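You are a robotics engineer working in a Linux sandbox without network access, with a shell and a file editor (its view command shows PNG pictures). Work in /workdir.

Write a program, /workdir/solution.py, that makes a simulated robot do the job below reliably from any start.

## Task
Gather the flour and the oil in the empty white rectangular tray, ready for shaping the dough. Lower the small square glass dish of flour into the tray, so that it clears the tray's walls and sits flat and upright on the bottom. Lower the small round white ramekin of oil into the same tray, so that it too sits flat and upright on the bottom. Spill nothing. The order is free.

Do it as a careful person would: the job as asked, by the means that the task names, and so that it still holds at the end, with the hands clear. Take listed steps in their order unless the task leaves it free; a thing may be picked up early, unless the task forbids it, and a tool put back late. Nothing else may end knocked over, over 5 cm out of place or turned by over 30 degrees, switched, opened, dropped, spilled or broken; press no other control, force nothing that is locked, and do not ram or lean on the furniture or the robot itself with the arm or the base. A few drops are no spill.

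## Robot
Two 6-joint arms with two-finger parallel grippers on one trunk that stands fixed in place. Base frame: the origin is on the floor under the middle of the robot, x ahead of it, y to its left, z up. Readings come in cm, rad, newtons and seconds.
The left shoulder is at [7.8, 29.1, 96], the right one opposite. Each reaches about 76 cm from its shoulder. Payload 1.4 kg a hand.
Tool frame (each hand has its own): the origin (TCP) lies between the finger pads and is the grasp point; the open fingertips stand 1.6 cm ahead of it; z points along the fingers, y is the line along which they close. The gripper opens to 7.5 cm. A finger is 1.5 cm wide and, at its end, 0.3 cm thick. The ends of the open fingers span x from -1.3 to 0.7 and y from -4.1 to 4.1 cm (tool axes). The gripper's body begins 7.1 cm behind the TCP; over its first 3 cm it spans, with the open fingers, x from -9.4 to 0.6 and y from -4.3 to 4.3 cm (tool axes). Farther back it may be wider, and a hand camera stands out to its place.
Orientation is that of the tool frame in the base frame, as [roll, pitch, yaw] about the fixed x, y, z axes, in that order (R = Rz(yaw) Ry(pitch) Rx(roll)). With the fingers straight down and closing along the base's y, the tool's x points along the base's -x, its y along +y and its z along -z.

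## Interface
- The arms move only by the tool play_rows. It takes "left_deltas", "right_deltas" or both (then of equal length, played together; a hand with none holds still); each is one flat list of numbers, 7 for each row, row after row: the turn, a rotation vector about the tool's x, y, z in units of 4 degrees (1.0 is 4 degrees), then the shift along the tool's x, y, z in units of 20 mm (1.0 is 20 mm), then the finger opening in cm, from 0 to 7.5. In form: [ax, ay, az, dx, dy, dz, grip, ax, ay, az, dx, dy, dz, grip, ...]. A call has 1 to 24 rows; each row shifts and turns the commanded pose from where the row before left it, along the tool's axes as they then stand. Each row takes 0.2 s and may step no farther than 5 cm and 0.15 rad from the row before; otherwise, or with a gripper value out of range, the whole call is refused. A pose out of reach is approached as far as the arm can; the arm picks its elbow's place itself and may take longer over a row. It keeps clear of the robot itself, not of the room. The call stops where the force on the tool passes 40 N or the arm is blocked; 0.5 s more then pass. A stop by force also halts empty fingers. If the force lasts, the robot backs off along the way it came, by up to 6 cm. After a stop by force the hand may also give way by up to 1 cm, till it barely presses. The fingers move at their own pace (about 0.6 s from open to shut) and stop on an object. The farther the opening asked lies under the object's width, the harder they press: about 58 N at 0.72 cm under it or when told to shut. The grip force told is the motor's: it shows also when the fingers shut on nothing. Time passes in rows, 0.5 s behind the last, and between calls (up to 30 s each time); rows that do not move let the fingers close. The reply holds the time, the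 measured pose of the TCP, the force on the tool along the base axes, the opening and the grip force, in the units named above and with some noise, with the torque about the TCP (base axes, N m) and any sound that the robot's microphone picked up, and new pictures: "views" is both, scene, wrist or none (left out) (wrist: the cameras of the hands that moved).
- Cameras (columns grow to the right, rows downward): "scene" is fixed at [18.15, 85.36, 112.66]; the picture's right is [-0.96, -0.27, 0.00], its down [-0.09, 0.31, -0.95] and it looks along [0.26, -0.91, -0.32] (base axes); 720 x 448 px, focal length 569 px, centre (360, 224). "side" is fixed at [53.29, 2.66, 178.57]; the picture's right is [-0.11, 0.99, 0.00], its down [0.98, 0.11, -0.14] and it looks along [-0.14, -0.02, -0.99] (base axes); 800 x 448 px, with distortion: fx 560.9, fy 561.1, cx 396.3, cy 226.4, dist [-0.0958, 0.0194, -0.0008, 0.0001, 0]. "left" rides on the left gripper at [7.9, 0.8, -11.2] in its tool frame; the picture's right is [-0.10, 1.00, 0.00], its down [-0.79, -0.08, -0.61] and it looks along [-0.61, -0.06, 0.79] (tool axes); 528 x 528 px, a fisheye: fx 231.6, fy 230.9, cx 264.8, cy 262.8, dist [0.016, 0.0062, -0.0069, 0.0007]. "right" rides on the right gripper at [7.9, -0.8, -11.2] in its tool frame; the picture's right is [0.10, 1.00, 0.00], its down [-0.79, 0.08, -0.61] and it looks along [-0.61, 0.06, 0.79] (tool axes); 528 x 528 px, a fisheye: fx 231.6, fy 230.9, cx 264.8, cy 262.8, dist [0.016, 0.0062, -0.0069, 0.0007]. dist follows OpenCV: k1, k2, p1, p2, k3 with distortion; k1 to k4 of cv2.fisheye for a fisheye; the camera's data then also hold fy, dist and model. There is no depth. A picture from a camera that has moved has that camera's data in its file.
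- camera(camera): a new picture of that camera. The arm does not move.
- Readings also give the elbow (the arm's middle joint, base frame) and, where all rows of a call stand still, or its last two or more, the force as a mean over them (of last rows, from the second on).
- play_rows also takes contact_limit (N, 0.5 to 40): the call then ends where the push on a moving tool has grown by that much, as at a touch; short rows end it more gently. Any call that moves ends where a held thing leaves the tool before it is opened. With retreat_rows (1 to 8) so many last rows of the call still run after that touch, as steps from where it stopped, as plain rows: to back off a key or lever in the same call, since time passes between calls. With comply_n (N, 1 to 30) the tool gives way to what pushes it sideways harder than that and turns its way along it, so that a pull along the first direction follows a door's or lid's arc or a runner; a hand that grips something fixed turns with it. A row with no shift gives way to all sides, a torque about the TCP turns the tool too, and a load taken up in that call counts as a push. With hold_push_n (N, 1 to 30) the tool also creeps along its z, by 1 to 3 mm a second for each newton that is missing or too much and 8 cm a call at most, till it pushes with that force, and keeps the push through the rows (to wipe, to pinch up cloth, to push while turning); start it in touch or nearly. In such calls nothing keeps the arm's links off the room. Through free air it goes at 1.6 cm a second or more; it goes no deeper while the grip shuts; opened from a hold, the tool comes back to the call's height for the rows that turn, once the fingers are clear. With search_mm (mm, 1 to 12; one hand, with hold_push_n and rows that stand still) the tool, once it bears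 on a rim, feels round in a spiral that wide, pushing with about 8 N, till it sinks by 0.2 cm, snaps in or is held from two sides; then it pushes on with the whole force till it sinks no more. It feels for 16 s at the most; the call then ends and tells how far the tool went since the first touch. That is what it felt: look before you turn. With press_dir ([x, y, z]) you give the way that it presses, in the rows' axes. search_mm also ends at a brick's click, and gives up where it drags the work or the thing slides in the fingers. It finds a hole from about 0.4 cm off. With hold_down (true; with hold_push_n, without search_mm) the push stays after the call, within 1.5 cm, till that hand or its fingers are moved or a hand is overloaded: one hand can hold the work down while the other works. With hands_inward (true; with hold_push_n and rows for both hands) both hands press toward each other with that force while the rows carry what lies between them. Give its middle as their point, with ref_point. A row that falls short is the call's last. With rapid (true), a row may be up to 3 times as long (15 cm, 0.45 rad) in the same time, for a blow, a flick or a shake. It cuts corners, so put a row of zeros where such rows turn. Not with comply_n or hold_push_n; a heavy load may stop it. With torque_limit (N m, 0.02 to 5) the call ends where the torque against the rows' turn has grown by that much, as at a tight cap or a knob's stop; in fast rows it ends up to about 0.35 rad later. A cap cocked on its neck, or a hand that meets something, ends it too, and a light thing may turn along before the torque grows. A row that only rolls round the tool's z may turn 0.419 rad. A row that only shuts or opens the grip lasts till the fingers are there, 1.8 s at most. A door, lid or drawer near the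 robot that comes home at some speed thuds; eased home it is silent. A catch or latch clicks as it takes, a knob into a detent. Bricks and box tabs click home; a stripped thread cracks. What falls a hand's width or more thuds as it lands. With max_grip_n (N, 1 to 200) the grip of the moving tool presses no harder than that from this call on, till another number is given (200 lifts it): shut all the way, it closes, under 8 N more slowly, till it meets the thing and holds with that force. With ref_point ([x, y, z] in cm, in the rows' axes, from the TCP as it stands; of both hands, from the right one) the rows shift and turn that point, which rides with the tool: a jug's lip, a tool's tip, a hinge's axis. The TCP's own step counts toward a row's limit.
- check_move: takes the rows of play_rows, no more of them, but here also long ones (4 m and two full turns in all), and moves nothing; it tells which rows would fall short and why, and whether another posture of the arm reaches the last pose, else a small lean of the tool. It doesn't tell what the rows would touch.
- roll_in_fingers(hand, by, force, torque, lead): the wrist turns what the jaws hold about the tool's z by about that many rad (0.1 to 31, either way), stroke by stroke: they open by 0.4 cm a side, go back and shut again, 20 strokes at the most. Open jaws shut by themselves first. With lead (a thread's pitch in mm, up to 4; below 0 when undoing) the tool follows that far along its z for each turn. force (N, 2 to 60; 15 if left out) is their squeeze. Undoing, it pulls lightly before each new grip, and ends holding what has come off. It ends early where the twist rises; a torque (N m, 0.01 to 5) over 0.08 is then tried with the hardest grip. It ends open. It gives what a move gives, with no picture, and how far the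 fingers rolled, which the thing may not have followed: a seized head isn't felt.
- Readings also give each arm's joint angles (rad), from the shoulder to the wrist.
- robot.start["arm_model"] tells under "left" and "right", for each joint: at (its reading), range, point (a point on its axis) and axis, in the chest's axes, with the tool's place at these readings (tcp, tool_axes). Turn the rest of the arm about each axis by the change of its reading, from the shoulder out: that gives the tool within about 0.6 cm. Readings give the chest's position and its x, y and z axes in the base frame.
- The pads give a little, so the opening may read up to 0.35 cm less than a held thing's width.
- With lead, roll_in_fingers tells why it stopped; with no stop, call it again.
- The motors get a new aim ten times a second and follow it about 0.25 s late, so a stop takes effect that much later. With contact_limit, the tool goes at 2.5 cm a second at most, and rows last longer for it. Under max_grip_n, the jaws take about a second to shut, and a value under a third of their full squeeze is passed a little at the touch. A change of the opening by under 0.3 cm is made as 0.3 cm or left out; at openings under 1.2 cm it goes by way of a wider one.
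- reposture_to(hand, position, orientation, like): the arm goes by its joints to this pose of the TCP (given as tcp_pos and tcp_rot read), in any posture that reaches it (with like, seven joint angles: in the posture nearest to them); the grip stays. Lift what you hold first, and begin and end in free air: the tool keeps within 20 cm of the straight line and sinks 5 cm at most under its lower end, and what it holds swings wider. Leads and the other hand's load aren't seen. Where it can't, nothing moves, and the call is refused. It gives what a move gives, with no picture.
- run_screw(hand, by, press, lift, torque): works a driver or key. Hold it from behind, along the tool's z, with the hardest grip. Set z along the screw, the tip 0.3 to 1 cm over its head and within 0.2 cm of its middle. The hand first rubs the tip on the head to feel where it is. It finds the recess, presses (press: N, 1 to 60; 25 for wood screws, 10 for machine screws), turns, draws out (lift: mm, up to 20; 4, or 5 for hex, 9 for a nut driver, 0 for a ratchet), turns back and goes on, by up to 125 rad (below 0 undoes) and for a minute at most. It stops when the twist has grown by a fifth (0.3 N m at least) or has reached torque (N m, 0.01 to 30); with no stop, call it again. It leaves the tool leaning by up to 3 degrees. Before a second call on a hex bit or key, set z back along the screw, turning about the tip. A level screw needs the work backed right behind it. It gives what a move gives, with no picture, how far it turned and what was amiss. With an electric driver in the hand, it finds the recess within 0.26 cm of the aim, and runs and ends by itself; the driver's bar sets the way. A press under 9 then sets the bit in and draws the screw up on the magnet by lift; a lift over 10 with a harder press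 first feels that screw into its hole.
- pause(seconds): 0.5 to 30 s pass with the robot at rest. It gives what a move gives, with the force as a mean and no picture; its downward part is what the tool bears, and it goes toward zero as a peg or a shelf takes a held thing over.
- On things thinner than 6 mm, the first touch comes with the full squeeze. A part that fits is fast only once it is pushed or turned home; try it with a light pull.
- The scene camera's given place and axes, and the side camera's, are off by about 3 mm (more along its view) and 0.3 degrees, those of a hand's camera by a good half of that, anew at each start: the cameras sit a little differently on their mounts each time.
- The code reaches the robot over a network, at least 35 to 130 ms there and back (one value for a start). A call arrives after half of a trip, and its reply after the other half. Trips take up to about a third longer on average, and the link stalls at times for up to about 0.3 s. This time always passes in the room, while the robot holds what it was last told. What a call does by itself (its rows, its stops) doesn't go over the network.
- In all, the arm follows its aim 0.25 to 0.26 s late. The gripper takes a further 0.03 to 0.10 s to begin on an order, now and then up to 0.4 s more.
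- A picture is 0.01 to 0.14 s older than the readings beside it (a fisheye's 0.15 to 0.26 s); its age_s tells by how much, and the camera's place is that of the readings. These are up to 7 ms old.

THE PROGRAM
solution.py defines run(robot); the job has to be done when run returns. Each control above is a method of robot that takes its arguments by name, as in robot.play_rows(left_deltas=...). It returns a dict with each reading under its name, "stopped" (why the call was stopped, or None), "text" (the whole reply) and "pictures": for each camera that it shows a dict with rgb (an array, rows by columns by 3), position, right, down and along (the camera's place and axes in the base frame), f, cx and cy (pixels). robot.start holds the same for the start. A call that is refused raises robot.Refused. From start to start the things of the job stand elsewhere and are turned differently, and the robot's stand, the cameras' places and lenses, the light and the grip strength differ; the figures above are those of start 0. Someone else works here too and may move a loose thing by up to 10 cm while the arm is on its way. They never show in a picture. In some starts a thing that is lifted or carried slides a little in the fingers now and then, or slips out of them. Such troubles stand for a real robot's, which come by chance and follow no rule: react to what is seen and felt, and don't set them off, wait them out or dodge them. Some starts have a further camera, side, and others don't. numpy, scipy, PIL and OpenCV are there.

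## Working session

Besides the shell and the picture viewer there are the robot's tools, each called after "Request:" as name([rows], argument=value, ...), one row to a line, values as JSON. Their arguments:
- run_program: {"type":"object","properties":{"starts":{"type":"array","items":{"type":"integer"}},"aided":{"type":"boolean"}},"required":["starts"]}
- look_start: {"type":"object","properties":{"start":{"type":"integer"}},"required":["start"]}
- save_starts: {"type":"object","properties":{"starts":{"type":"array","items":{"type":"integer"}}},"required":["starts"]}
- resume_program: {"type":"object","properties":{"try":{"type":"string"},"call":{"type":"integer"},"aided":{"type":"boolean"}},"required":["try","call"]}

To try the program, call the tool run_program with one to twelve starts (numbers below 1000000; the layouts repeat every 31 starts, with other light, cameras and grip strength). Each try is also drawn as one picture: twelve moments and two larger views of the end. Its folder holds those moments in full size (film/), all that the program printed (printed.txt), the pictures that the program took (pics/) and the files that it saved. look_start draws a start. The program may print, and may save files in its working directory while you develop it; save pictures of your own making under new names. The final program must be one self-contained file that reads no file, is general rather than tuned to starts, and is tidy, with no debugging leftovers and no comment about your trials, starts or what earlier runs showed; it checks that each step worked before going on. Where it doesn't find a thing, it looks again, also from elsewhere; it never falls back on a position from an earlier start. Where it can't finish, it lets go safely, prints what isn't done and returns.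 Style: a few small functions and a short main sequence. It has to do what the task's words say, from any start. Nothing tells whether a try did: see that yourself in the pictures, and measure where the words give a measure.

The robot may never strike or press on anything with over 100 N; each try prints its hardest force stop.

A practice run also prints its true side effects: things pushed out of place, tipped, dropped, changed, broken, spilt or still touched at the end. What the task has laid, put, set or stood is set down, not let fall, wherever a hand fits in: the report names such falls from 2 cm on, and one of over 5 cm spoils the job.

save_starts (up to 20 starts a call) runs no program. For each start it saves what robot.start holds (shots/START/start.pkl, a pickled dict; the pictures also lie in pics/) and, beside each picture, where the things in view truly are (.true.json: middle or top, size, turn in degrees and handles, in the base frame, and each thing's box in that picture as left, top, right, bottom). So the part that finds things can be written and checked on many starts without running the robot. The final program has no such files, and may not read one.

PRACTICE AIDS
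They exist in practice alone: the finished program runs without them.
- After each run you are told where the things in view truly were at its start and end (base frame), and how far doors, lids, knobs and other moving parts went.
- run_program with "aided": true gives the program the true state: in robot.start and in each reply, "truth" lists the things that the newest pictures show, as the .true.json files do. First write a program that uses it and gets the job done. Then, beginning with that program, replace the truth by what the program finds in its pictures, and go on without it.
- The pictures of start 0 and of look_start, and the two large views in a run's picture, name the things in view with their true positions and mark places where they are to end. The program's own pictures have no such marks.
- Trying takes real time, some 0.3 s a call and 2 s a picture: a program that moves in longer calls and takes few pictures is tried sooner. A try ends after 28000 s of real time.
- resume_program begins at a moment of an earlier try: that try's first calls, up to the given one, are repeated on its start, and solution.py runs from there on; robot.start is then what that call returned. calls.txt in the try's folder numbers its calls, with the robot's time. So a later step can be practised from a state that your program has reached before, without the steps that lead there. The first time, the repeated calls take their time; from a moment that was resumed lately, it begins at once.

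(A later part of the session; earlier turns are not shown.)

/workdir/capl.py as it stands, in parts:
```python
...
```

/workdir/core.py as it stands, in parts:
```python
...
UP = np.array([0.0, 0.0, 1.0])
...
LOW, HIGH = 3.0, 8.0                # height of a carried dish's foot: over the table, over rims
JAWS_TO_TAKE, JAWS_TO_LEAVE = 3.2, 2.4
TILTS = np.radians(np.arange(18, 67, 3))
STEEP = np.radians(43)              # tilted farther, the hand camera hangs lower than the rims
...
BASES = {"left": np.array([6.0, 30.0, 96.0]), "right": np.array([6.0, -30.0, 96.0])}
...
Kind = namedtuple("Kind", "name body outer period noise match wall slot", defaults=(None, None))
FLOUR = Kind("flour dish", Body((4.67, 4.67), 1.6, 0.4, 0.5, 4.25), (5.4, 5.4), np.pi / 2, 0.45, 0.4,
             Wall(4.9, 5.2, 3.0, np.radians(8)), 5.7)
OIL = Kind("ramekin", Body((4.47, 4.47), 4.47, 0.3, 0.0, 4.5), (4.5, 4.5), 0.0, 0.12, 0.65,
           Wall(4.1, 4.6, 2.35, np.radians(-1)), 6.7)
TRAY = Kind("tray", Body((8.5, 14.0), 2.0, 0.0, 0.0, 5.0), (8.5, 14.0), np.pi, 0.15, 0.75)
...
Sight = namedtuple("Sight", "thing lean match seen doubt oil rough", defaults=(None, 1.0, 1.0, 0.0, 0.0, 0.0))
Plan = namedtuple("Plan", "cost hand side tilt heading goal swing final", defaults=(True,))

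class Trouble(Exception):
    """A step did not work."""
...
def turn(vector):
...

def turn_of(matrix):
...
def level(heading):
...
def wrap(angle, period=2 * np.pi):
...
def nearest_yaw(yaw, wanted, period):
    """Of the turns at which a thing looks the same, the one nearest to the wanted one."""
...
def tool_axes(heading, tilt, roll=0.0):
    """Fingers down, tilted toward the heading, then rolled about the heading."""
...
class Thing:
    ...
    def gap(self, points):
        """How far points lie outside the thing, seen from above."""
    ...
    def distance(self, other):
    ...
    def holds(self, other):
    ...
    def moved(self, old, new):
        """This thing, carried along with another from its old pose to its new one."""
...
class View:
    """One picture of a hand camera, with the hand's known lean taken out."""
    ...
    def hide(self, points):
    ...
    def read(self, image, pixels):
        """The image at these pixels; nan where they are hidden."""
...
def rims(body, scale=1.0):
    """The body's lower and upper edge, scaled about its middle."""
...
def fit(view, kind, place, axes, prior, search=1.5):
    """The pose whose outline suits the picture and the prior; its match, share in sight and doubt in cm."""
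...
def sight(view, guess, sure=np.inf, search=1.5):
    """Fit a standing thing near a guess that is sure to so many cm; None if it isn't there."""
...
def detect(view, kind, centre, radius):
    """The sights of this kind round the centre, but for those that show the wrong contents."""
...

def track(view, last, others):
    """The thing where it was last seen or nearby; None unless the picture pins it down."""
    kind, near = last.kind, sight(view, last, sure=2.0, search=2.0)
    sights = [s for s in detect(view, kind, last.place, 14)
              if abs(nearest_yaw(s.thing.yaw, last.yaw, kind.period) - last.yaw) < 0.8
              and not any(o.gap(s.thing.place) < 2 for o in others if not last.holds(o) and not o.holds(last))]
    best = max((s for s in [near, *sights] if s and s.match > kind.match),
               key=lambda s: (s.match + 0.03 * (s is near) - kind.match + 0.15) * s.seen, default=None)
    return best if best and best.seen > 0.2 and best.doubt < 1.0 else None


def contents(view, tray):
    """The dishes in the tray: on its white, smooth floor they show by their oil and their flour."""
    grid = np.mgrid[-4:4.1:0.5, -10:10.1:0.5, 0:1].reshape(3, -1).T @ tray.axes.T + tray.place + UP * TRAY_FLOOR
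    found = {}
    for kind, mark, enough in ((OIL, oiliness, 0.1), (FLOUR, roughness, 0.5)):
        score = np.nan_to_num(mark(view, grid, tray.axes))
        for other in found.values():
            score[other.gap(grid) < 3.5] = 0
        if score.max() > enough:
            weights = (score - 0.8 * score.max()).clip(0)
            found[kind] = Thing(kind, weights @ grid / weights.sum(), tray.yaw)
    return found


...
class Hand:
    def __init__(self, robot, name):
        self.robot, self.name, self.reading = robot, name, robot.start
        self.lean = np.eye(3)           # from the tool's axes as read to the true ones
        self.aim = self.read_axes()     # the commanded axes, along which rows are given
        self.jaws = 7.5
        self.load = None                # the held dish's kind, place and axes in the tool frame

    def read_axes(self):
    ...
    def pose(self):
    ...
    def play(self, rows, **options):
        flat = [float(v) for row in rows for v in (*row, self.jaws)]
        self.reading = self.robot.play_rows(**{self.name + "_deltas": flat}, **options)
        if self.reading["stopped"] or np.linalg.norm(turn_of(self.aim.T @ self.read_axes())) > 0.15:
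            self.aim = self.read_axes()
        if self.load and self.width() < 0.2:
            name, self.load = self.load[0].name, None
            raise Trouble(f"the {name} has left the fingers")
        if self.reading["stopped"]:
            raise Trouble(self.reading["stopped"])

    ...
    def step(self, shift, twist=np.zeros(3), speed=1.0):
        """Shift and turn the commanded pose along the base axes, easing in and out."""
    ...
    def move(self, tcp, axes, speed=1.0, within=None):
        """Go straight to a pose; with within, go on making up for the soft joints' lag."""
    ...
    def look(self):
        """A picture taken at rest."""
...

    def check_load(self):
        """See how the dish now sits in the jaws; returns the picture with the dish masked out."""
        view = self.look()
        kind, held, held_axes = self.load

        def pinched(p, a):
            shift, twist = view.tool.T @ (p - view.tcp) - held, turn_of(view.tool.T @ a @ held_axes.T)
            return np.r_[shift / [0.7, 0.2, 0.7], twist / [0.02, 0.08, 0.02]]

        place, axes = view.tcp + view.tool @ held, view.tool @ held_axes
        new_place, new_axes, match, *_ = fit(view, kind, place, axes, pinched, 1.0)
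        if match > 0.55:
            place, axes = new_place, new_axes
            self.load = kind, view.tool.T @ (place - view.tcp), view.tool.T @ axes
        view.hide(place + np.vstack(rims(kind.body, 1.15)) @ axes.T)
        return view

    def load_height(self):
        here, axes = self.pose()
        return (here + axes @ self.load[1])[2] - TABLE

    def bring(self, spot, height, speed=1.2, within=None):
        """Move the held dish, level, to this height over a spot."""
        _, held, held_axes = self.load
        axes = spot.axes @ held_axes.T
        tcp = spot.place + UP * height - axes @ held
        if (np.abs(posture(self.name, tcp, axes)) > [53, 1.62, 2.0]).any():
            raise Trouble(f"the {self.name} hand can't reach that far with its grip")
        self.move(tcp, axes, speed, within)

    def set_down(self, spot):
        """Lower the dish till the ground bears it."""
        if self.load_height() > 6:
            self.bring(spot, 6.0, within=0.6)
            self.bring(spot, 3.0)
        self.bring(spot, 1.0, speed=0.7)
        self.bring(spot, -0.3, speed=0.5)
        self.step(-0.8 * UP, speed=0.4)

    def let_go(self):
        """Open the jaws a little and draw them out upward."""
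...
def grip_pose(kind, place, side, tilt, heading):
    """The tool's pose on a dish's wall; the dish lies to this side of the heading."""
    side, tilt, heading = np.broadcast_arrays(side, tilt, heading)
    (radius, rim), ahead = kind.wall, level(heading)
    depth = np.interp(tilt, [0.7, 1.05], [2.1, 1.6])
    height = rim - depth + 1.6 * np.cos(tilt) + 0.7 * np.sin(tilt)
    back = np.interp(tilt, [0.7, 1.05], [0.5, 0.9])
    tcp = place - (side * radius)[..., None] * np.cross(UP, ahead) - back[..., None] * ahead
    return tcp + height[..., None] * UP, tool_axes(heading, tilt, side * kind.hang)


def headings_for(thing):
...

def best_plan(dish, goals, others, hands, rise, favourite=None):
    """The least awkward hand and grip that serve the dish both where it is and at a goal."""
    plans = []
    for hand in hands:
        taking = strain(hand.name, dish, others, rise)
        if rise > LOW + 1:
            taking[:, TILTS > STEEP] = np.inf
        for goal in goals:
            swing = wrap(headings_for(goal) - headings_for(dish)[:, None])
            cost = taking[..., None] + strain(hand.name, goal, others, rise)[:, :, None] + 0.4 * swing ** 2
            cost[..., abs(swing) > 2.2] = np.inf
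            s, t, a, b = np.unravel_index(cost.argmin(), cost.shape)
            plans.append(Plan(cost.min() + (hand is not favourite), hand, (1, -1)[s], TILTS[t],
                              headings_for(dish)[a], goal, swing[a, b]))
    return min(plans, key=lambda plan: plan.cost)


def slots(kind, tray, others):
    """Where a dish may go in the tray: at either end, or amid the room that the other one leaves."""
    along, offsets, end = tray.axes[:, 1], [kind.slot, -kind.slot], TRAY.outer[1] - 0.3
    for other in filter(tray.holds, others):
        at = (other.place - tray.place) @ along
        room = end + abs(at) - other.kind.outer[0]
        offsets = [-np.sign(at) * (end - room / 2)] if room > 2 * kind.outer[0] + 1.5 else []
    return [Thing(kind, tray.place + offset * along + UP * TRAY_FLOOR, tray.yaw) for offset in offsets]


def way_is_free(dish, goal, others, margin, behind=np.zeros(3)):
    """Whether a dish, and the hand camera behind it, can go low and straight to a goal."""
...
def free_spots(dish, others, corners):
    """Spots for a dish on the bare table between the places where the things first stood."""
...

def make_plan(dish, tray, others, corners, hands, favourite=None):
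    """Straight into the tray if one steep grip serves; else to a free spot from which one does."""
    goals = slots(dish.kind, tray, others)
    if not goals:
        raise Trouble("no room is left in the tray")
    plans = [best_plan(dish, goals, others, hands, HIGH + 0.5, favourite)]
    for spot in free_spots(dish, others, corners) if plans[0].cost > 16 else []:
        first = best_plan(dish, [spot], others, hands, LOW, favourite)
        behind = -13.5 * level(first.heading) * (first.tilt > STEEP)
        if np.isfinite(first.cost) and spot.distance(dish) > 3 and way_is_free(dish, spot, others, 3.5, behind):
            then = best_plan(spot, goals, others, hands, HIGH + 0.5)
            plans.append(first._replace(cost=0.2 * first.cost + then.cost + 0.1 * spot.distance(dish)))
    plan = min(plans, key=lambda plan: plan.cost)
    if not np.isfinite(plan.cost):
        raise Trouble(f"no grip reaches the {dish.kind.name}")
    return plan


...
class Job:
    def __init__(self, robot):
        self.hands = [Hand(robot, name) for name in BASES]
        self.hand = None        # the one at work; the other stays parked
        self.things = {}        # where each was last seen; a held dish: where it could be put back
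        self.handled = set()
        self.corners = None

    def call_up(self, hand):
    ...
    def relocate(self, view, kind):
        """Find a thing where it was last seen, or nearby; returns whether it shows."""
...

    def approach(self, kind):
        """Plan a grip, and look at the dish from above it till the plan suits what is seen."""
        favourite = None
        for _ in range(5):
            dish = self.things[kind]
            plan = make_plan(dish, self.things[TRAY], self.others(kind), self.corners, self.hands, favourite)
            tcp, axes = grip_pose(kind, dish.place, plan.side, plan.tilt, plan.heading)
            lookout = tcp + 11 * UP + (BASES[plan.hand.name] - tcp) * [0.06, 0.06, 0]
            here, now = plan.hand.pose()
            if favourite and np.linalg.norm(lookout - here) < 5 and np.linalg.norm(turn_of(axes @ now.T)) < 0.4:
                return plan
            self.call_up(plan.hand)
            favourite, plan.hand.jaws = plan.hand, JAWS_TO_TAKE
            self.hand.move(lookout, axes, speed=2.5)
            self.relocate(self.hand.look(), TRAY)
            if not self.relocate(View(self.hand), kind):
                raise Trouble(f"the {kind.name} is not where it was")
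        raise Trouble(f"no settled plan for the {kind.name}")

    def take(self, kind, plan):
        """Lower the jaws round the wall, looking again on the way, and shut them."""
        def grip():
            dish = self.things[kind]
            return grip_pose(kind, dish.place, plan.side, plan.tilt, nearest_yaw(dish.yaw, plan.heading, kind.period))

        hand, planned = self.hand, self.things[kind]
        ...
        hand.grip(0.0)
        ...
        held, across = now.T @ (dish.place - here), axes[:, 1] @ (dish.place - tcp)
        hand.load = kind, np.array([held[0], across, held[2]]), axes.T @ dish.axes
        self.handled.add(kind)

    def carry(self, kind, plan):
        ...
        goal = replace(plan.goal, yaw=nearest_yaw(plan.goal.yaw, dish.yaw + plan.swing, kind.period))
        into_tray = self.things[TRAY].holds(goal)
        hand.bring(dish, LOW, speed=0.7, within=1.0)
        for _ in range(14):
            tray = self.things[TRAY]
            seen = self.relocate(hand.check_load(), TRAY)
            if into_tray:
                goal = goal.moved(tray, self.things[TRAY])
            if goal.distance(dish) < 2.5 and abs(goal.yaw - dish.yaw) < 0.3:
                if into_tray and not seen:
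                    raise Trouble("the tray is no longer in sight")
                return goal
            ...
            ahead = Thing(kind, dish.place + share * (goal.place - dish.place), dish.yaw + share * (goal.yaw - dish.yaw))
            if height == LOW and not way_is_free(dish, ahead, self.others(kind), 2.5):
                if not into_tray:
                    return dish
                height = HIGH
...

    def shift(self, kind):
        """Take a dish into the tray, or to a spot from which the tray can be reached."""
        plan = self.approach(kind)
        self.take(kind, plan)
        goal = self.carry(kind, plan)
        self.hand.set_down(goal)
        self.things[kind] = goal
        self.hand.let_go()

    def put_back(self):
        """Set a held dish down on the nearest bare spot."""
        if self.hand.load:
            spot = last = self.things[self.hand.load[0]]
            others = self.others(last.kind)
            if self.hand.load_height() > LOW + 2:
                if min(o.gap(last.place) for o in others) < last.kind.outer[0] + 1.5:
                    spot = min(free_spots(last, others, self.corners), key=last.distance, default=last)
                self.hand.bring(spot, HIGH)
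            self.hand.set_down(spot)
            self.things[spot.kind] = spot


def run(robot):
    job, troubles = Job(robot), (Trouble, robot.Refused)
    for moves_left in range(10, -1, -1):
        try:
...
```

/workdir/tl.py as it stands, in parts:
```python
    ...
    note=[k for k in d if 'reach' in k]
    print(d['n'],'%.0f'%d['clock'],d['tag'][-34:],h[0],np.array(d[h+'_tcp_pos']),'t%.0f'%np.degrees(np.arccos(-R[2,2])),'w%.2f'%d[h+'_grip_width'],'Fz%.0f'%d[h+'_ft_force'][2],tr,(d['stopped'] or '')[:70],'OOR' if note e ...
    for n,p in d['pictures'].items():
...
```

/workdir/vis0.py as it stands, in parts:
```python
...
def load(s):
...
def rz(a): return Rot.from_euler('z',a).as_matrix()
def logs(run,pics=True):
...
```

```bash
cd /workdir; python - <<'EOF'
s=open('core.py').read()
def rep(a,b,n=1):
    global s
    assert s.count(a)==n,(a,s.count(a))
    s=s.replace(a,b)
a=s.index("def track(view, last, others):");b=s.index("def contents(view, tray):")
s=s[:a]+'''def track(view, last, others):
    """The thing where it was last seen or nearby; None unless the picture pins it down."""
    kind, near = last.kind, sight(view, last, sure=2.0, search=2.0)
    fresh = [s for s in detect(view, kind, last.place, 14) if s.match > 0.62]
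    if kind is TRAY:
        fresh = [s for s in fresh if abs(wrap(s.thing.yaw - last.yaw, kind.period)) < 0.8]
    else:
        fresh = [s for s in fresh if all(o.gap(s.thing.place) > 2 for o in others if o.kind is not TRAY)]
    best = max((s for s in [near, *fresh] if s and s.match > kind.match),
               key=lambda s: (s.match + 0.03 * (s is near) - kind.match + 0.15) * s.seen, default=None)
    return best if best and best.seen > 0.2 and best.doubt < 1.0 else None


'''+s[b:]
rep("np.pi / 2, 0.45, 0.4,","np.pi / 2, 0.45, 0.45,")
rep("(4.5, 4.5), 0.0, 0.12, 0.65,","(4.5, 4.5), 0.0, 0.12, 0.7,")

# ---- the held dish
rep('''Plan = namedtuple(''','''Load = namedtuple("Load", "kind place axes")        # a held dish, in the tool frame
Plan = namedtuple(''')
rep('''        self.load = None                # the held dish's kind, place and axes in the tool frame
''','''        self.load = None                # the held dish as it sits now
        self.taken = None               # and as it was taken
''')
rep("name, self.load = self.load[0].name, None","name, self.load = self.load.kind.name, None")
a=s.index("    def check_load(self):");b=s.index("    def bring(self")
s=s[:a]+'''    def check_load(self):
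        """See whether the dish has slid or sagged in the jaws; returns the picture with it masked out."""
        view, kind = self.look(), self.load.kind
        pinch = view.tcp + 0.5 * view.tool[:, 2]
        (place, axes), (first, first_axes) = ((view.tcp + view.tool @ at.place, view.tool @ at.axes)
                                              for at in (self.load, self.taken))
        hinge = np.cross(UP, place - pinch) / np.linalg.norm((place - pinch)[:2])

        def pinched(p, a):
            slide, twist = p + a @ first_axes.T @ (pinch - first) - pinch, turn_of(a @ first_axes.T)
            return np.r_[slide @ view.tool / [1.0, 0.15, 1.0],
                         twist @ hinge / 0.15, twist @ view.tool[:, 1] / 0.05, twist[2] / 0.03]

        guesses = [(place, axes), (pinch + turn(0.2 * hinge) @ (place - pinch) - 1.2 * UP, turn(0.2 * hinge) @ axes)]
        best = max((fit(view, kind, *guess, pinched, 1.0) for guess in guesses), key=lambda found: found[2])
        if best[2] > kind.match + 0.1:
            place, axes = best[:2]
            self.load = Load(kind, view.tool.T @ (place - view.tcp), view.tool.T @ axes)
        view.hide(place + np.vstack(rims(kind.body, 1.15)) @ axes.T)
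        return view

    def load_over(self, spot):
        """The held dish's height over a spot."""
        here, axes = self.pose()
        return (here + axes @ self.load.place - spot.place)[2]

'''+s[b:]
rep('''        _, held, held_axes = self.load
        axes = spot.axes @ held_axes.T
        tcp = spot.place + UP * height - axes @ held
''','''        axes = spot.axes @ self.load.axes.T
        tcp = spot.place + UP * height - axes @ self.load.place
''')
rep('''        if self.load_height() > 6:
            self.bring(spot, 6.0, within=0.6)
            self.bring(spot, 3.0)
        self.bring(spot, 1.0, speed=0.7)
''','''        if self.load_over(spot) > 5.5:
            self.bring(spot, 6.0, within=0.6)
            self.bring(spot, 3.0)
        self.bring(spot, 1.0, speed=0.7)
        if self.load_over(spot) > 3.3:
            raise Trouble(f"the {spot.kind.name} has met something on its way down")
''')

# ---- planning
rep('''    (radius, rim), ahead = kind.wall, level(heading)
    depth = np.interp(tilt, [0.7, 1.05], [2.1, 1.6])
    height = rim - depth + 1.6 * np.cos(tilt) + 0.7 * np.sin(tilt)
    back = np.interp(tilt, [0.7, 1.05], [0.5, 0.9])
    tcp = place - (side * radius)[..., None] * np.cross(UP, ahead) - back[..., None] * ahead
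    return tcp + height[..., None] * UP, tool_axes(heading, tilt, side * kind.hang)
''','''    wall, ahead = kind.wall, level(heading)
    depth = wall.depth * np.interp(tilt, [0.7, 1.05], [1.0, 0.7])
    height = wall.rim - depth + 1.6 * np.cos(tilt) + 0.7 * np.sin(tilt)
    back = np.interp(tilt, [0.7, 1.05], [0.5, 0.9])
    tcp = place - (side * wall.radius)[..., None] * np.cross(UP, ahead) - back[..., None] * ahead
    return tcp + height[..., None] * UP, tool_axes(heading, tilt, side * wall.hang)
''')
rep('''def best_plan(dish, goals, others, hands, rise, favourite=None):
    """The least awkward hand and grip that serve the dish both where it is and at a goal."""
''','''def best_plan(dish, goals, others, hands, rise, bias=()):
    """The least awkward hand and grip that serve the dish both where it is and at a goal.

    bias holds earlier plans, each with the extra cost of a grip like its own.
    """
''')
rep('''            taking[:, TILTS > STEEP] = np.inf
''','''            taking[:, TILTS > STEEP] = np.inf
        for plan, extra in bias:
            if plan.hand is hand:
                taking[int(plan.side < 0)] += extra * np.exp(-4 * wrap(headings_for(dish) - plan.heading) ** 2)
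''')
rep('''            plans.append(Plan(cost.min() + (hand is not favourite), hand, (1, -1)[s], TILTS[t],
                              headings_for(dish)[a], goal, swing[a, b]))
''','''            plans.append(Plan(cost.min(), hand, (1, -1)[s], TILTS[t], headings_for(dish)[a], goal, swing[a, b]))
''')
rep("def make_plan(dish, tray, others, corners, hands, favourite=None):","def make_plan(dish, tray, others, corners, hands, bias):")
rep("HIGH + 0.5, favourite)]","HIGH, bias)]")
rep("LOW, favourite)","LOW, bias)")
rep("then = best_plan(spot, goals, others, hands, HIGH + 0.5)","then = best_plan(spot, goals, others, hands, HIGH)")
rep("first._replace(cost=0.2 * first.cost + then.cost + 0.1 * spot.distance(dish))","first._replace(cost=0.2 * first.cost + then.cost + 0.1 * spot.distance(dish), final=False)")
rep("plans[0].cost > 16","plans[0].cost > 15")

# ---- the job
rep('''        self.handled = set()
''','''        self.handled = set()
        self.failed = []        # the last plan, till it has worked
''')
a=s.index("    def approach(self, kind):");b=s.index("    def take(self")
s=s[:a]+'''    def approach(self, kind):
        """Plan a grip, and look at the dish from above it till the plan suits what is seen."""
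        plan = None
        for _ in range(4):
            dish, bias = self.things[kind], [(p, 2.0) for p in self.failed] + [(plan, -2.5)] * bool(plan)
            plan = make_plan(dish, self.things[TRAY], self.others(kind), self.corners, self.hands, bias)
            tcp, axes = grip_pose(kind, dish.place, plan.side, plan.tilt, plan.heading)
            lookout = tcp + 12 * UP + (BASES[plan.hand.name] - tcp) * [0.06, 0.06, 0]
            here, now = plan.hand.pose()
            if np.linalg.norm(lookout - here) < 4 and np.linalg.norm(turn_of(axes @ now.T)) < 0.4 and bias[len(self.failed):]:
                break
            self.call_up(plan.hand)
            self.hand.jaws = JAWS_TO_TAKE
            self.hand.move(lookout, axes, speed=2.5)
            self.relocate(self.hand.look(), TRAY)
            if not self.relocate(View(self.hand), kind):
                raise Trouble(f"the {kind.name} is not where it was")
        return plan

'''+s[b:]
rep('''        hand.load = kind, np.array([held[0], across, held[2]]), axes.T @ dish.axes
''','''        hand.load = hand.taken = Load(kind, np.array([held[0], across, held[2]]), axes.T @ dish.axes)
''')
rep('''        into_tray = self.things[TRAY].holds(goal)
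        hand.bring(dish, LOW, speed=0.7, within=1.0)
        for _ in range(14):
            tray = self.things[TRAY]
            seen = self.relocate(hand.check_load(), TRAY)
            if into_tray:
                goal = goal.moved(tray, self.things[TRAY])
            if goal.distance(dish) < 2.5 and abs(goal.yaw - dish.yaw) < 0.3:
                if into_tray and not seen:
''','''        hand.bring(dish, LOW, speed=0.7, within=1.0)
        for _ in range(14):
            seen = self.relocate(hand.check_load(), TRAY)
            if plan.final:
                slot = min(slots(kind, self.things[TRAY], self.others(kind)), key=goal.distance)
                goal = replace(slot, yaw=nearest_yaw(slot.yaw, goal.yaw, kind.period))
            if goal.distance(dish) < 2.5 and abs(goal.yaw - dish.yaw) < 0.3:
                if plan.final and not seen:
''')
rep("                if not into_tray:\n","                if not plan.final:\n")
rep('''        plan = self.approach(kind)
        self.take(kind, plan)
''','''        plan = self.approach(kind)
        self.failed = [plan]
        self.take(kind, plan)
''')
rep('''        self.things[kind] = goal
        self.hand.let_go()
''','''        self.things[kind], self.failed = goal, []
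        self.hand.let_go()
''')
a=s.index("    def put_back(self):");b=s.index("def run(robot):")
s=s[:a]+'''    def put_back(self):
        """Set a held dish down on the nearest bare spot."""
        hand = self.hand
        if hand.load:
            spot = last = self.things[hand.load.kind]
            others = self.others(last.kind)
            if hand.load_over(last) > LOW + 1.5:
                if min(o.gap(last.place) for o in others) < last.kind.outer[0] + 1.5:
                    spot = min(free_spots(last, others, self.corners), key=last.distance, default=last)
                hand.step(UP * max(0.0, HIGH + 0.5 - hand.load_over(last)))
                hand.bring(spot, HIGH)
            hand.set_down(spot)
            self.things[spot.kind] = spot


'''+s[b:]
rep("range(10, -1, -1)","range(24, -1, -1)")
rep('''    """Where a dish may go in the tray: at either end, or amid the room that the other one leaves."""''','''    """Where a dish may go in the tray: at either end, or amid the room that the other one leaves."""''')
rep('''        offsets = [-np.sign(at) * (end - room / 2)] if room > 2 * kind.outer[0] + 1.5 else []
''','''        if room < 2 * kind.outer[0] + 1.5:
            raise Trouble("no room is left in the tray")
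        offsets = [-np.sign(at) * (end - room / 2)]
''')
rep('''    if not goals:
        raise Trouble("no room is left in the tray")
''','')
open('core.py','w').write(s)
EOF
sed -i 's/h.load=(KINDS\[r\[.load.\]\[0\]\],\*r\[.load.\]\[1:\])/h.load=h.taken=Load(KINDS[r["load"][0]],*r["load"][1:])/' capl.py
export OMP_NUM_THREADS=1 OPENBLAS_NUM_THREADS=1; (time python t8.py '007*') > /tmp/c1.txt 2>&1 & (time python t8.py '008*') > /tmp/c2.txt 2>&1; wait; grep -v '^$\|user\|sys' /tmp/c1.txt /tmp/c2.txt; python t8s.py | head -16; cat core.py harness.py > solution.py; python -m pyflakes core.py
```

```text
/tmp/c1.txt:real	1m4.851s
/tmp/c2.txt:real	2m6.367s
tray approach 54 d1: none 23 bad 0 | d3: none 22 bad 0 | d6: none 26 bad 1 | d10: none 26 bad 1 |
tray carry 102 d1: none 45 bad 3 | d3: none 46 bad 4 | d6: none 50 bad 6 | d10: none 51 bad 3 |
tray final 17 d1: none 0 bad 1 | d3: none 0 bad 1 | d6: none 0 bad 2 | d10: none 0 bad 1 |
flour dish approach 24 d1: none 0 bad 1 | d3: none 1 bad 1 | d6: none 4 bad 1 | d10: none 4 bad 1 |
flour dish take 39 d1: none 0 bad 0 | d3: none 0 bad 0 | d6: none 3 bad 1 | d10: none 3 bad 0 |
ramekin approach 30 d1: none 0 bad 0 | d3: none 0 bad 0 | d6: none 0 bad 0 | d10: none 0 bad 0 |
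ramekin take 35 d1: none 1 bad 0 | d3: none 1 bad 0 | d6: none 3 bad 0 | d10: none 2 bad 1 |
008_start0 75 ramekin take 10 h12 gap1 m0.74 s0.59 d0.43 e10.0 c10.0 moved2.1 onan r0.27 lean6
008_start4 46 flour dish take 6 h10 gap-1 m0.49 s0.84 d0.66 e6.5 c6.8 moved2.6 onan r0.44 lean1
008_start3 171 tray carry 6 h18 gap7 m0.84 s0.37 d0.37 e5.1 c5.5 moved11.4 onan r0.37 lean1
008_start4 40 tray approach 10 h20 gap19 m0.77 s0.35 d0.86 e5.8 c3.9 moved12.8 onan rnan lean0
008_start4 40 tray approach 6 h20 gap19 m0.77 s0.35 d0.86 e5.7 c3.9 moved8.3 onan rnan lean0
008_start4 127 tray carry 3 h18 gap3 m0.76 s0.33 d0.58 e3.2 c3.4 moved0.7 o-0.00 r0.87 lean1
008_start0 25 tray carry 6 h21 gap-6 m0.96 s0.44 d0.73 e1.8 c1.9 moved4.3 o0.01 r0.00 lean2
008_start4 133 tray carry 6 h19 gap-7 m0.96 s0.77 d0.11 e1.8 c1.7 moved4.5 o0.00 r0.53 lean1
007_start0 25 tray carry 6 h20 gap-6 m0.97 s0.44 d0.72 e1.7 c1.8 moved4.4 o0.01 r0.00 lean2
python3.13: No module named pyflakes
```

```bash
cd /workdir; python - <<'EOF'
s=open('core.py').read()
s=s.replace("way_is_free(dish, ahead, self.others(kind), 2.5)","way_is_free(dish, ahead, self.others(kind), 4.0 if plan.final else 2.5)")
open('core.py','w').write(s)
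EOF
cat core.py harness.py > solution.py
cat > fake.py <<'EOF'
"""smoke test: feed a logged run's replies to the current program"""
import sys,types,traceback
from vis0 import *
import core
L=list(logs(sys.argv[1]))
class End(BaseException):pass
class Robot:
    Refused=type('Refused',(Exception,),{})
    def __init__(s): s.start=L[0];s.n=0;s.pics=L[0]['pictures']
    def __getattr__(s,name):
        def f(**kw):
            s.n+=1
            if kw.get('views'):
                while s.n<len(L) and not L[s.n]['pictures']: s.n+=1
            elif s.n<len(L) and L[s.n]['pictures']: s.n-=1;return {**L[s.n]}
            if s.n>=len(L): raise End
            return L[s.n]
        return f
try: core.run(Robot())
except End: print('end of log')
EOF
timeout 500 python fake.py 008_start0 2>&1 | tail -12
```

```text
         ~~~~~~~~^^^^^^^^^
  File "/workdir/core.py", line 763, in run
    job.survey()
    ~~~~~~~~~~^^
  File "/workdir/core.py", line 635, in survey
    view = self.hand.look()
  File "/workdir/core.py", line 443, in look
    return View(self)
  File "/workdir/core.py", line 139, in __init__
    self.camera = camera = hand.reading["pictures"][hand.name]
                           ~~~~~~~~~~~~~~~~~~~~~~~~^^^^^^^^^^^
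KeyError: 'right'
```

Request:
run_program(starts=[3,7,6,2], aided=true)

```text
start 3: the program ran to its end; ended at 142 s after 81 calls; force stops 0; side effects: none; picture: runs/009_start3/film.png
truly, at the start (base frame, cm): flour tub middle [48.5, 3.3, 78.6], turned -28.0 degrees; dough tray top [33.4, 21.8, 76.4], turned 37.0 degrees; oil dish middle [63.8, -17.7, 78.3], turned 56.0 degrees; dough tray middle [33.4, 21.8, 78.5], turned 37.0 degrees; mozzarella piece middle [58.4, 23.9, 79.4], turned -35.0 degrees; mozzarella piece middle [60.3, 22.3, 79.5], turned -42.0 degrees; mozzarella piece middle [57.5, 27.2, 79.0], turned -55.0 degrees; mozzarella piece middle [59.8, 25.5, 79.1], turned -47.0 degrees; mozzarella piece middle [60.6, 23.8, 77.8], turned -43.0 degrees; mozzarella piece middle [62.4, 22.1, 78.4], turned -53.0 degrees; mozzarella piece middle [62.5, 25.3, 80.1], turned -11.0 degrees; mozzarella piece middle [59.9, 26.7, 77.8], turned -59.0 degrees
truly, at the end (base frame, cm): flour tub middle [37.4, 17.3, 79.0], turned -54.0 degrees; dough tray top [33.5, 21.9, 76.4], turned 37.0 degrees; oil dish middle [29.6, 28.9, 78.7], turned 105.0 degrees; wooden spoon middle [21.2, 63.6, 76.8], turned -49.0 degrees; flowered plate middle [47.3, 42.7, 76.9], turned -45.0 degrees; bottle cap middle [61.0, 56.8, 106.1], turned 59.0 degrees; pastry brush middle [13.4, 60.1, 76.6], turned -40.0 degrees; pepper mill middle [37.5, 71.4, 85.0], turned -45.0 degrees; dough tray middle [33.5, 21.9, 78.5], turned 37.0 degrees; flour spoon middle [25.8, 69.6, 76.9], turned -42.0 degrees; olive oil bottle middle [61.0, 56.8, 91.3], turned 59.0 degrees; basil sprig middle [57.0, 39.6, 78.6], turned -52.0 degrees; cheese crumb middle [56.9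, 52.8, 76.2], turned -45.0 degrees; mozzarella crumb middle [57.5, 32.9, 77.3], turned -30.0 degrees; mozzarella piece middle [57.5, 27.2, 79.0], turned -55.0 degrees

start 7: the program ran to its end; ended at 239 s after 128 calls; force stops 0; side effects: none; picture: runs/009_start7/film.png
truly, at the start (base frame, cm): flour tub middle [53.7, -9.5, 78.6], turned -169.0 degrees; dough tray top [36.7, 10.4, 76.4], turned -120.0 degrees; oil dish middle [74.5, -8.8, 78.3], turned 81.0 degrees; dough tray middle [36.7, 10.4, 78.5], turned -120.0 degrees; flowered plate middle [54.4, 35.6, 76.9], turned -45.0 degrees; mozzarella piece middle [65.5, 16.8, 79.4], turned -35.0 degrees; mozzarella piece middle [64.6, 20.1, 79.0], turned -55.0 degrees; mozzarella piece middle [67.4, 15.2, 79.5], turned -42.0 degrees; mozzarella piece middle [66.8, 18.5, 79.1], turned -47.0 degrees; mozzarella piece middle [67.0, 19.6, 77.8], turned -59.0 degrees; square bowl middle [68.5, 21.2, 80.4], turned -45.0 degrees; mozzarella piece middle [69.6, 18.2, 80.1], turned -11.0 degrees; mozzarella piece middle [69.4, 15.0, 78.4], turned -53.0 degrees; mozzarella piece middle [71.1, 15.7, 80.5], turned -44.0 degrees; mozzarella piece middle [70.1, 18.8, 78.6], turned -39.0 degrees; mozzarella piece middle [70.3, 20.9, 77.4], turned -45.0 degrees
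truly, at the end (base frame, cm): flour tub middle [31.8, 13.2, 79.0], turned -118.0 degrees; dough tray top [36.7, 10.4, 76.4], turned -120.0 degrees; oil dish middle [42.9, 7.5, 78.7], turned 104.0 degrees; pastry brush middle [20.5, 53.0, 76.6], turned -40.0 degrees; wooden spoon middle [28.3, 56.6, 76.8], turned -49.0 degrees; pepper mill middle [44.5, 64.3, 85.0], turned -45.0 degrees; flour spoon middle [32.9, 62.6, 76.9], turned -42.0 degrees; salt shaker middle [41.0, 70.7, 80.4], turned -45.0 degrees; bottle cap middle [68.1, 49.7, 106.1], turned 59.0 degrees; flowered plate middle [54.4, 35.6, 76.9], turned -45.0 degrees; olive oil bottle middle [68.1, 49.7, 91.3], turned 59.0 degrees
Starting over: the ramekin has left the fingers.

start 6: the program ran to its end; ended at 131 s after 80 calls; force stops 0; side effects: none; picture: runs/009_start6/film.png
truly, at the start (base frame, cm): flour tub middle [46.5, -43.8, 78.6], turned 12.0 degrees; dough tray top [42.1, -7.4, 76.4], turned 152.0 degrees; oil dish middle [47.7, -57.9, 78.3], turned -20.0 degrees; dough tray middle [42.1, -7.4, 78.5], turned 152.0 degrees; mozzarella piece middle [63.4, -31.9, 79.5], turned -87.0 degrees; mozzarella piece middle [63.2, -29.4, 79.4], turned -80.0 degrees; mozzarella piece middle [64.7, -33.5, 78.4], turned -98.0 degrees; mozzarella piece middle [66.4, -34.2, 80.5], turned -89.0 degrees; mozzarella piece middle [64.7, -31.1, 77.8], turned -88.0 degrees; mozzarella piece middle [65.3, -29.2, 79.1], turned -92.0 degrees; mozzarella piece middle [67.1, -31.3, 80.1], turned -56.0 degrees; mozzarella piece middle [64.9, -26.4, 79.0], turned -100.0 degrees; mozzarella piece middle [67.5, -33.9, 78.5], turned -95.0 degrees; mozzarella piece middle [68.8,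 -34.8, 79.8], turned -91.0 degrees; mozzarella piece middle [67.8, -31.3, 78.6], turned -84.0 degrees; mozzarella piece middle [66.3, -28.5, 77.8], turned -104.0 degrees
truly, at the end (base frame, cm): flour tub middle [45.6, -1.8, 79.0], turned 62.0 degrees; dough tray top [42.1, -7.4, 76.4], turned 152.0 degrees; oil dish middle [39.2, -12.7, 78.7], turned 19.0 degrees; mozzarella piece middle [63.4, -31.9, 79.5], turned -87.0 degrees; pastry brush middle [57.0, 28.0, 76.6], turned -85.0 degrees

start 2: the program ran to its end; ended at 189 s after 104 calls; force stops 0; side effects: none; picture: runs/009_start2/film.png
truly, at the start (base frame, cm): flour tub middle [49.3, -3.2, 78.6], turned 178.0 degrees; dough tray top [33.9, 13.0, 76.4], turned 129.0 degrees; oil dish middle [73.3, -6.0, 78.3], turned 35.0 degrees; dough tray middle [33.9, 13.0, 78.5], turned 129.0 degrees; mozzarella piece middle [62.0, 20.3, 79.4], turned -35.0 degrees; mozzarella piece middle [61.1, 23.7, 79.0], turned -55.0 degrees; flowered plate middle [50.8, 39.2, 76.9], turned -45.0 degrees; mozzarella piece middle [63.8, 18.8, 79.5], turned -42.0 degrees; mozzarella piece middle [63.3, 22.0, 79.1], turned -47.0 degrees; mozzarella piece middle [63.5, 23.2, 77.8], turned -59.0 degrees; mozzarella piece middle [66.0, 21.8, 80.1], turned -11.0 degrees; square bowl middle [65.0, 24.8, 80.4], turned -45.0 degrees; mozzarella piece middle [65.9, 18.6, 78.4], turned -53.0 degrees; mozzarella piece middle [67.5, 19.3, 80.5], turned -44.0 degrees; mozzarella piece middle [66.8, 24.5, 77.4], turned -45.0 degrees; basil sprig middle [60.5, 36.1, 78.6], turned -52.0 degrees
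truly, at the end (base frame, cm): flour tub middle [29.4, 9.3, 79.0], turned -142.0 degrees; dough tray top [33.9, 13.0, 76.4], turned 129.0 degrees; oil dish middle [39.9, 18.1, 78.7], turned 34.0 degrees; wooden spoon middle [24.7, 60.1, 76.8], turned -49.0 degrees; pastry brush middle [16.9, 56.6, 76.6], turned -40.0 degrees; pepper mill middle [41.0, 67.9, 85.0], turned -45.0 degrees; flour spoon middle [29.3, 66.1, 76.9], turned -42.0 degrees; flowered plate middle [50.8, 39.2, 76.9], turned -45.0 degrees; bottle cap middle [64.6, 53.3, 106.1], turned 59.0 degrees; salt shaker middle [37.4, 74.3, 80.4], turned -45.0 degrees; olive oil bottle middle [64.6, 53.3, 91.3], turned 59.0 degrees; dough tray middle [33.9, 13.0, 78.5], turned 129.0 degrees; basil sprig middle [60.5, 36.1, 78.6], turned -52.0 degrees
```

```bash
cd /workdir; python grips.py '009*' | cut -c1-150; cat > fin.py <<'EOF'
"""end state of each run from the truth log"""
import sys
from vis0 import *
np.set_printoptions(precision=1,suppress=True,linewidth=220)
for run in sorted(sum([glob.glob('runs/'+p) for p in sys.argv[1:]],[]),key=lambda r:(r[:8],int(r.split('start')[1]))):
    run=run[5:];T={};T0=None;F=0
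    for d in logs(run,False):
        for t in d.get('truth') or []:
            if 'centre' in t:T[t['name']]=t
        T0=T0 or dict(T);F=max(F,*(np.linalg.norm(d[h+'_ft_force']) for h in('left','right')))
    tr=T['dough tray'];R=rz(np.radians(tr['yaw']));f,o=((np.array(T[n]['centre'])-tr['centre'])@R for n in('flour tub','oil dish'))
    fy=(T['flour tub']['yaw']-tr['yaw']+45)%90-45
    print(run,'%3.0fs'%d['clock'],'flour',f,'yaw%.0f t%.0f'%(fy,T['flour tub'].get('tilt',0)),'oil',o,'t%.0f'%T['oil dish'].get('tilt',0),'tray moved %.1f'%np.linalg.norm(np.subtract(tr['centre'],T0['dough tray']['centre'])),'F%.0f'%F,'|',open(f'runs/{run}/printed.txt').read().replace('Starting over: ','').replace('\n',' ')[:150])
EOF
python fin.py '009*'
```

```text
start2 fr c15 w0.57>0.57 F55 z79.9 t22 push0.2 | down c32 +26s h0.6>1.1 maxtilt6 jump0.3 end[29.7  9.1 79. ] t0
start2 or c50 w0.73>0.68 F55 z81.2 t60 push0.8 | down c62 +19s h0.4>0.2 maxtilt5 jump0.2 end[58.5 -3.6 78.3] t0
start2 or c77 w0.59>0.59 F54 z80.5 t38 push0.5 | down c97 +31s h0.7>1.0 maxtilt4 jump0.5 end[39.9 18.1 78.7] t0
start3 fl c15 w0.59>0.59 F50 z79.9 t22 push0.2 | down c32 +25s h0.4>-0.0 maxtilt6 jump0.4 end[37.4 17.3 79. ] t0
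start3 or c49 w0.59>0.53 F50 z80.1 t38 push0.4 | down c74 +39s h0.9>1.0 maxtilt7 jump0.3 end[29.6 28.9 78.7] t0
start6 fr c16 w0.61>0.61 F54 z80.3 t22 push0.1 | down c36 +31s h0.5>0.9 maxtilt6 jump0.4 end[45.6 -1.8 79. ] t0
start6 or c51 w0.61>0.61 F54 z80.3 t23 push0.1 | down c74 +34s h0.6>-0.4 maxtilt4 jump0.4 end[ 39.2 -12.7  78.7] t0
start7 fr c15 w0.57>0.57 F54 z79.8 t26 push0.2 | down c34 +31s h0.4>0.9 maxtilt5 jump0.3 end[31.9 13.1 79. ] t0
start7 or c51 w0.70>0.68 F54 z81.2 t60 push0.6 | down c65 +23s h0.2>0.2 maxtilt3 jump0.2 end[56.1 -8.8 78.3] t0
start7 or c83 w0.65>0.57 F54 z80.1 t28 push0.4 | SLIP c87 +7s h0.4>9.2 maxtilt3 jump0.2 end[ 56.8 -10.5  78.3] t0
start7 or c103 w0.60>0.52 F54 z80.5 t24 push0.1 | down c121 +28s h0.4>0.5 maxtilt4 jump0.2 end[42.9  7.5 78.7] t0
009_start2 189s flour [-0.   5.8  0.5] yaw-1 t0 oil [ 0.2 -7.9  0.2] t0 tray moved 0.0 F14 | 
009_start3 142s flour [ 0.3 -6.   0.5] yaw-1 t0 oil [1.1 7.9 0.2] t0 tray moved 0.1 F16 | 
009_start6 131s flour [-0.5 -6.6  0.5] yaw0 t0 oil [0.1 6.  0.2] t0 tray moved 0.0 F13 | 
009_start7 238s flour [ 0.  -5.6  0.5] yaw2 t0 oil [-0.6  6.8  0.2] t0 tray moved 0.0 F15 | the ramekin has left the fingers. 
```

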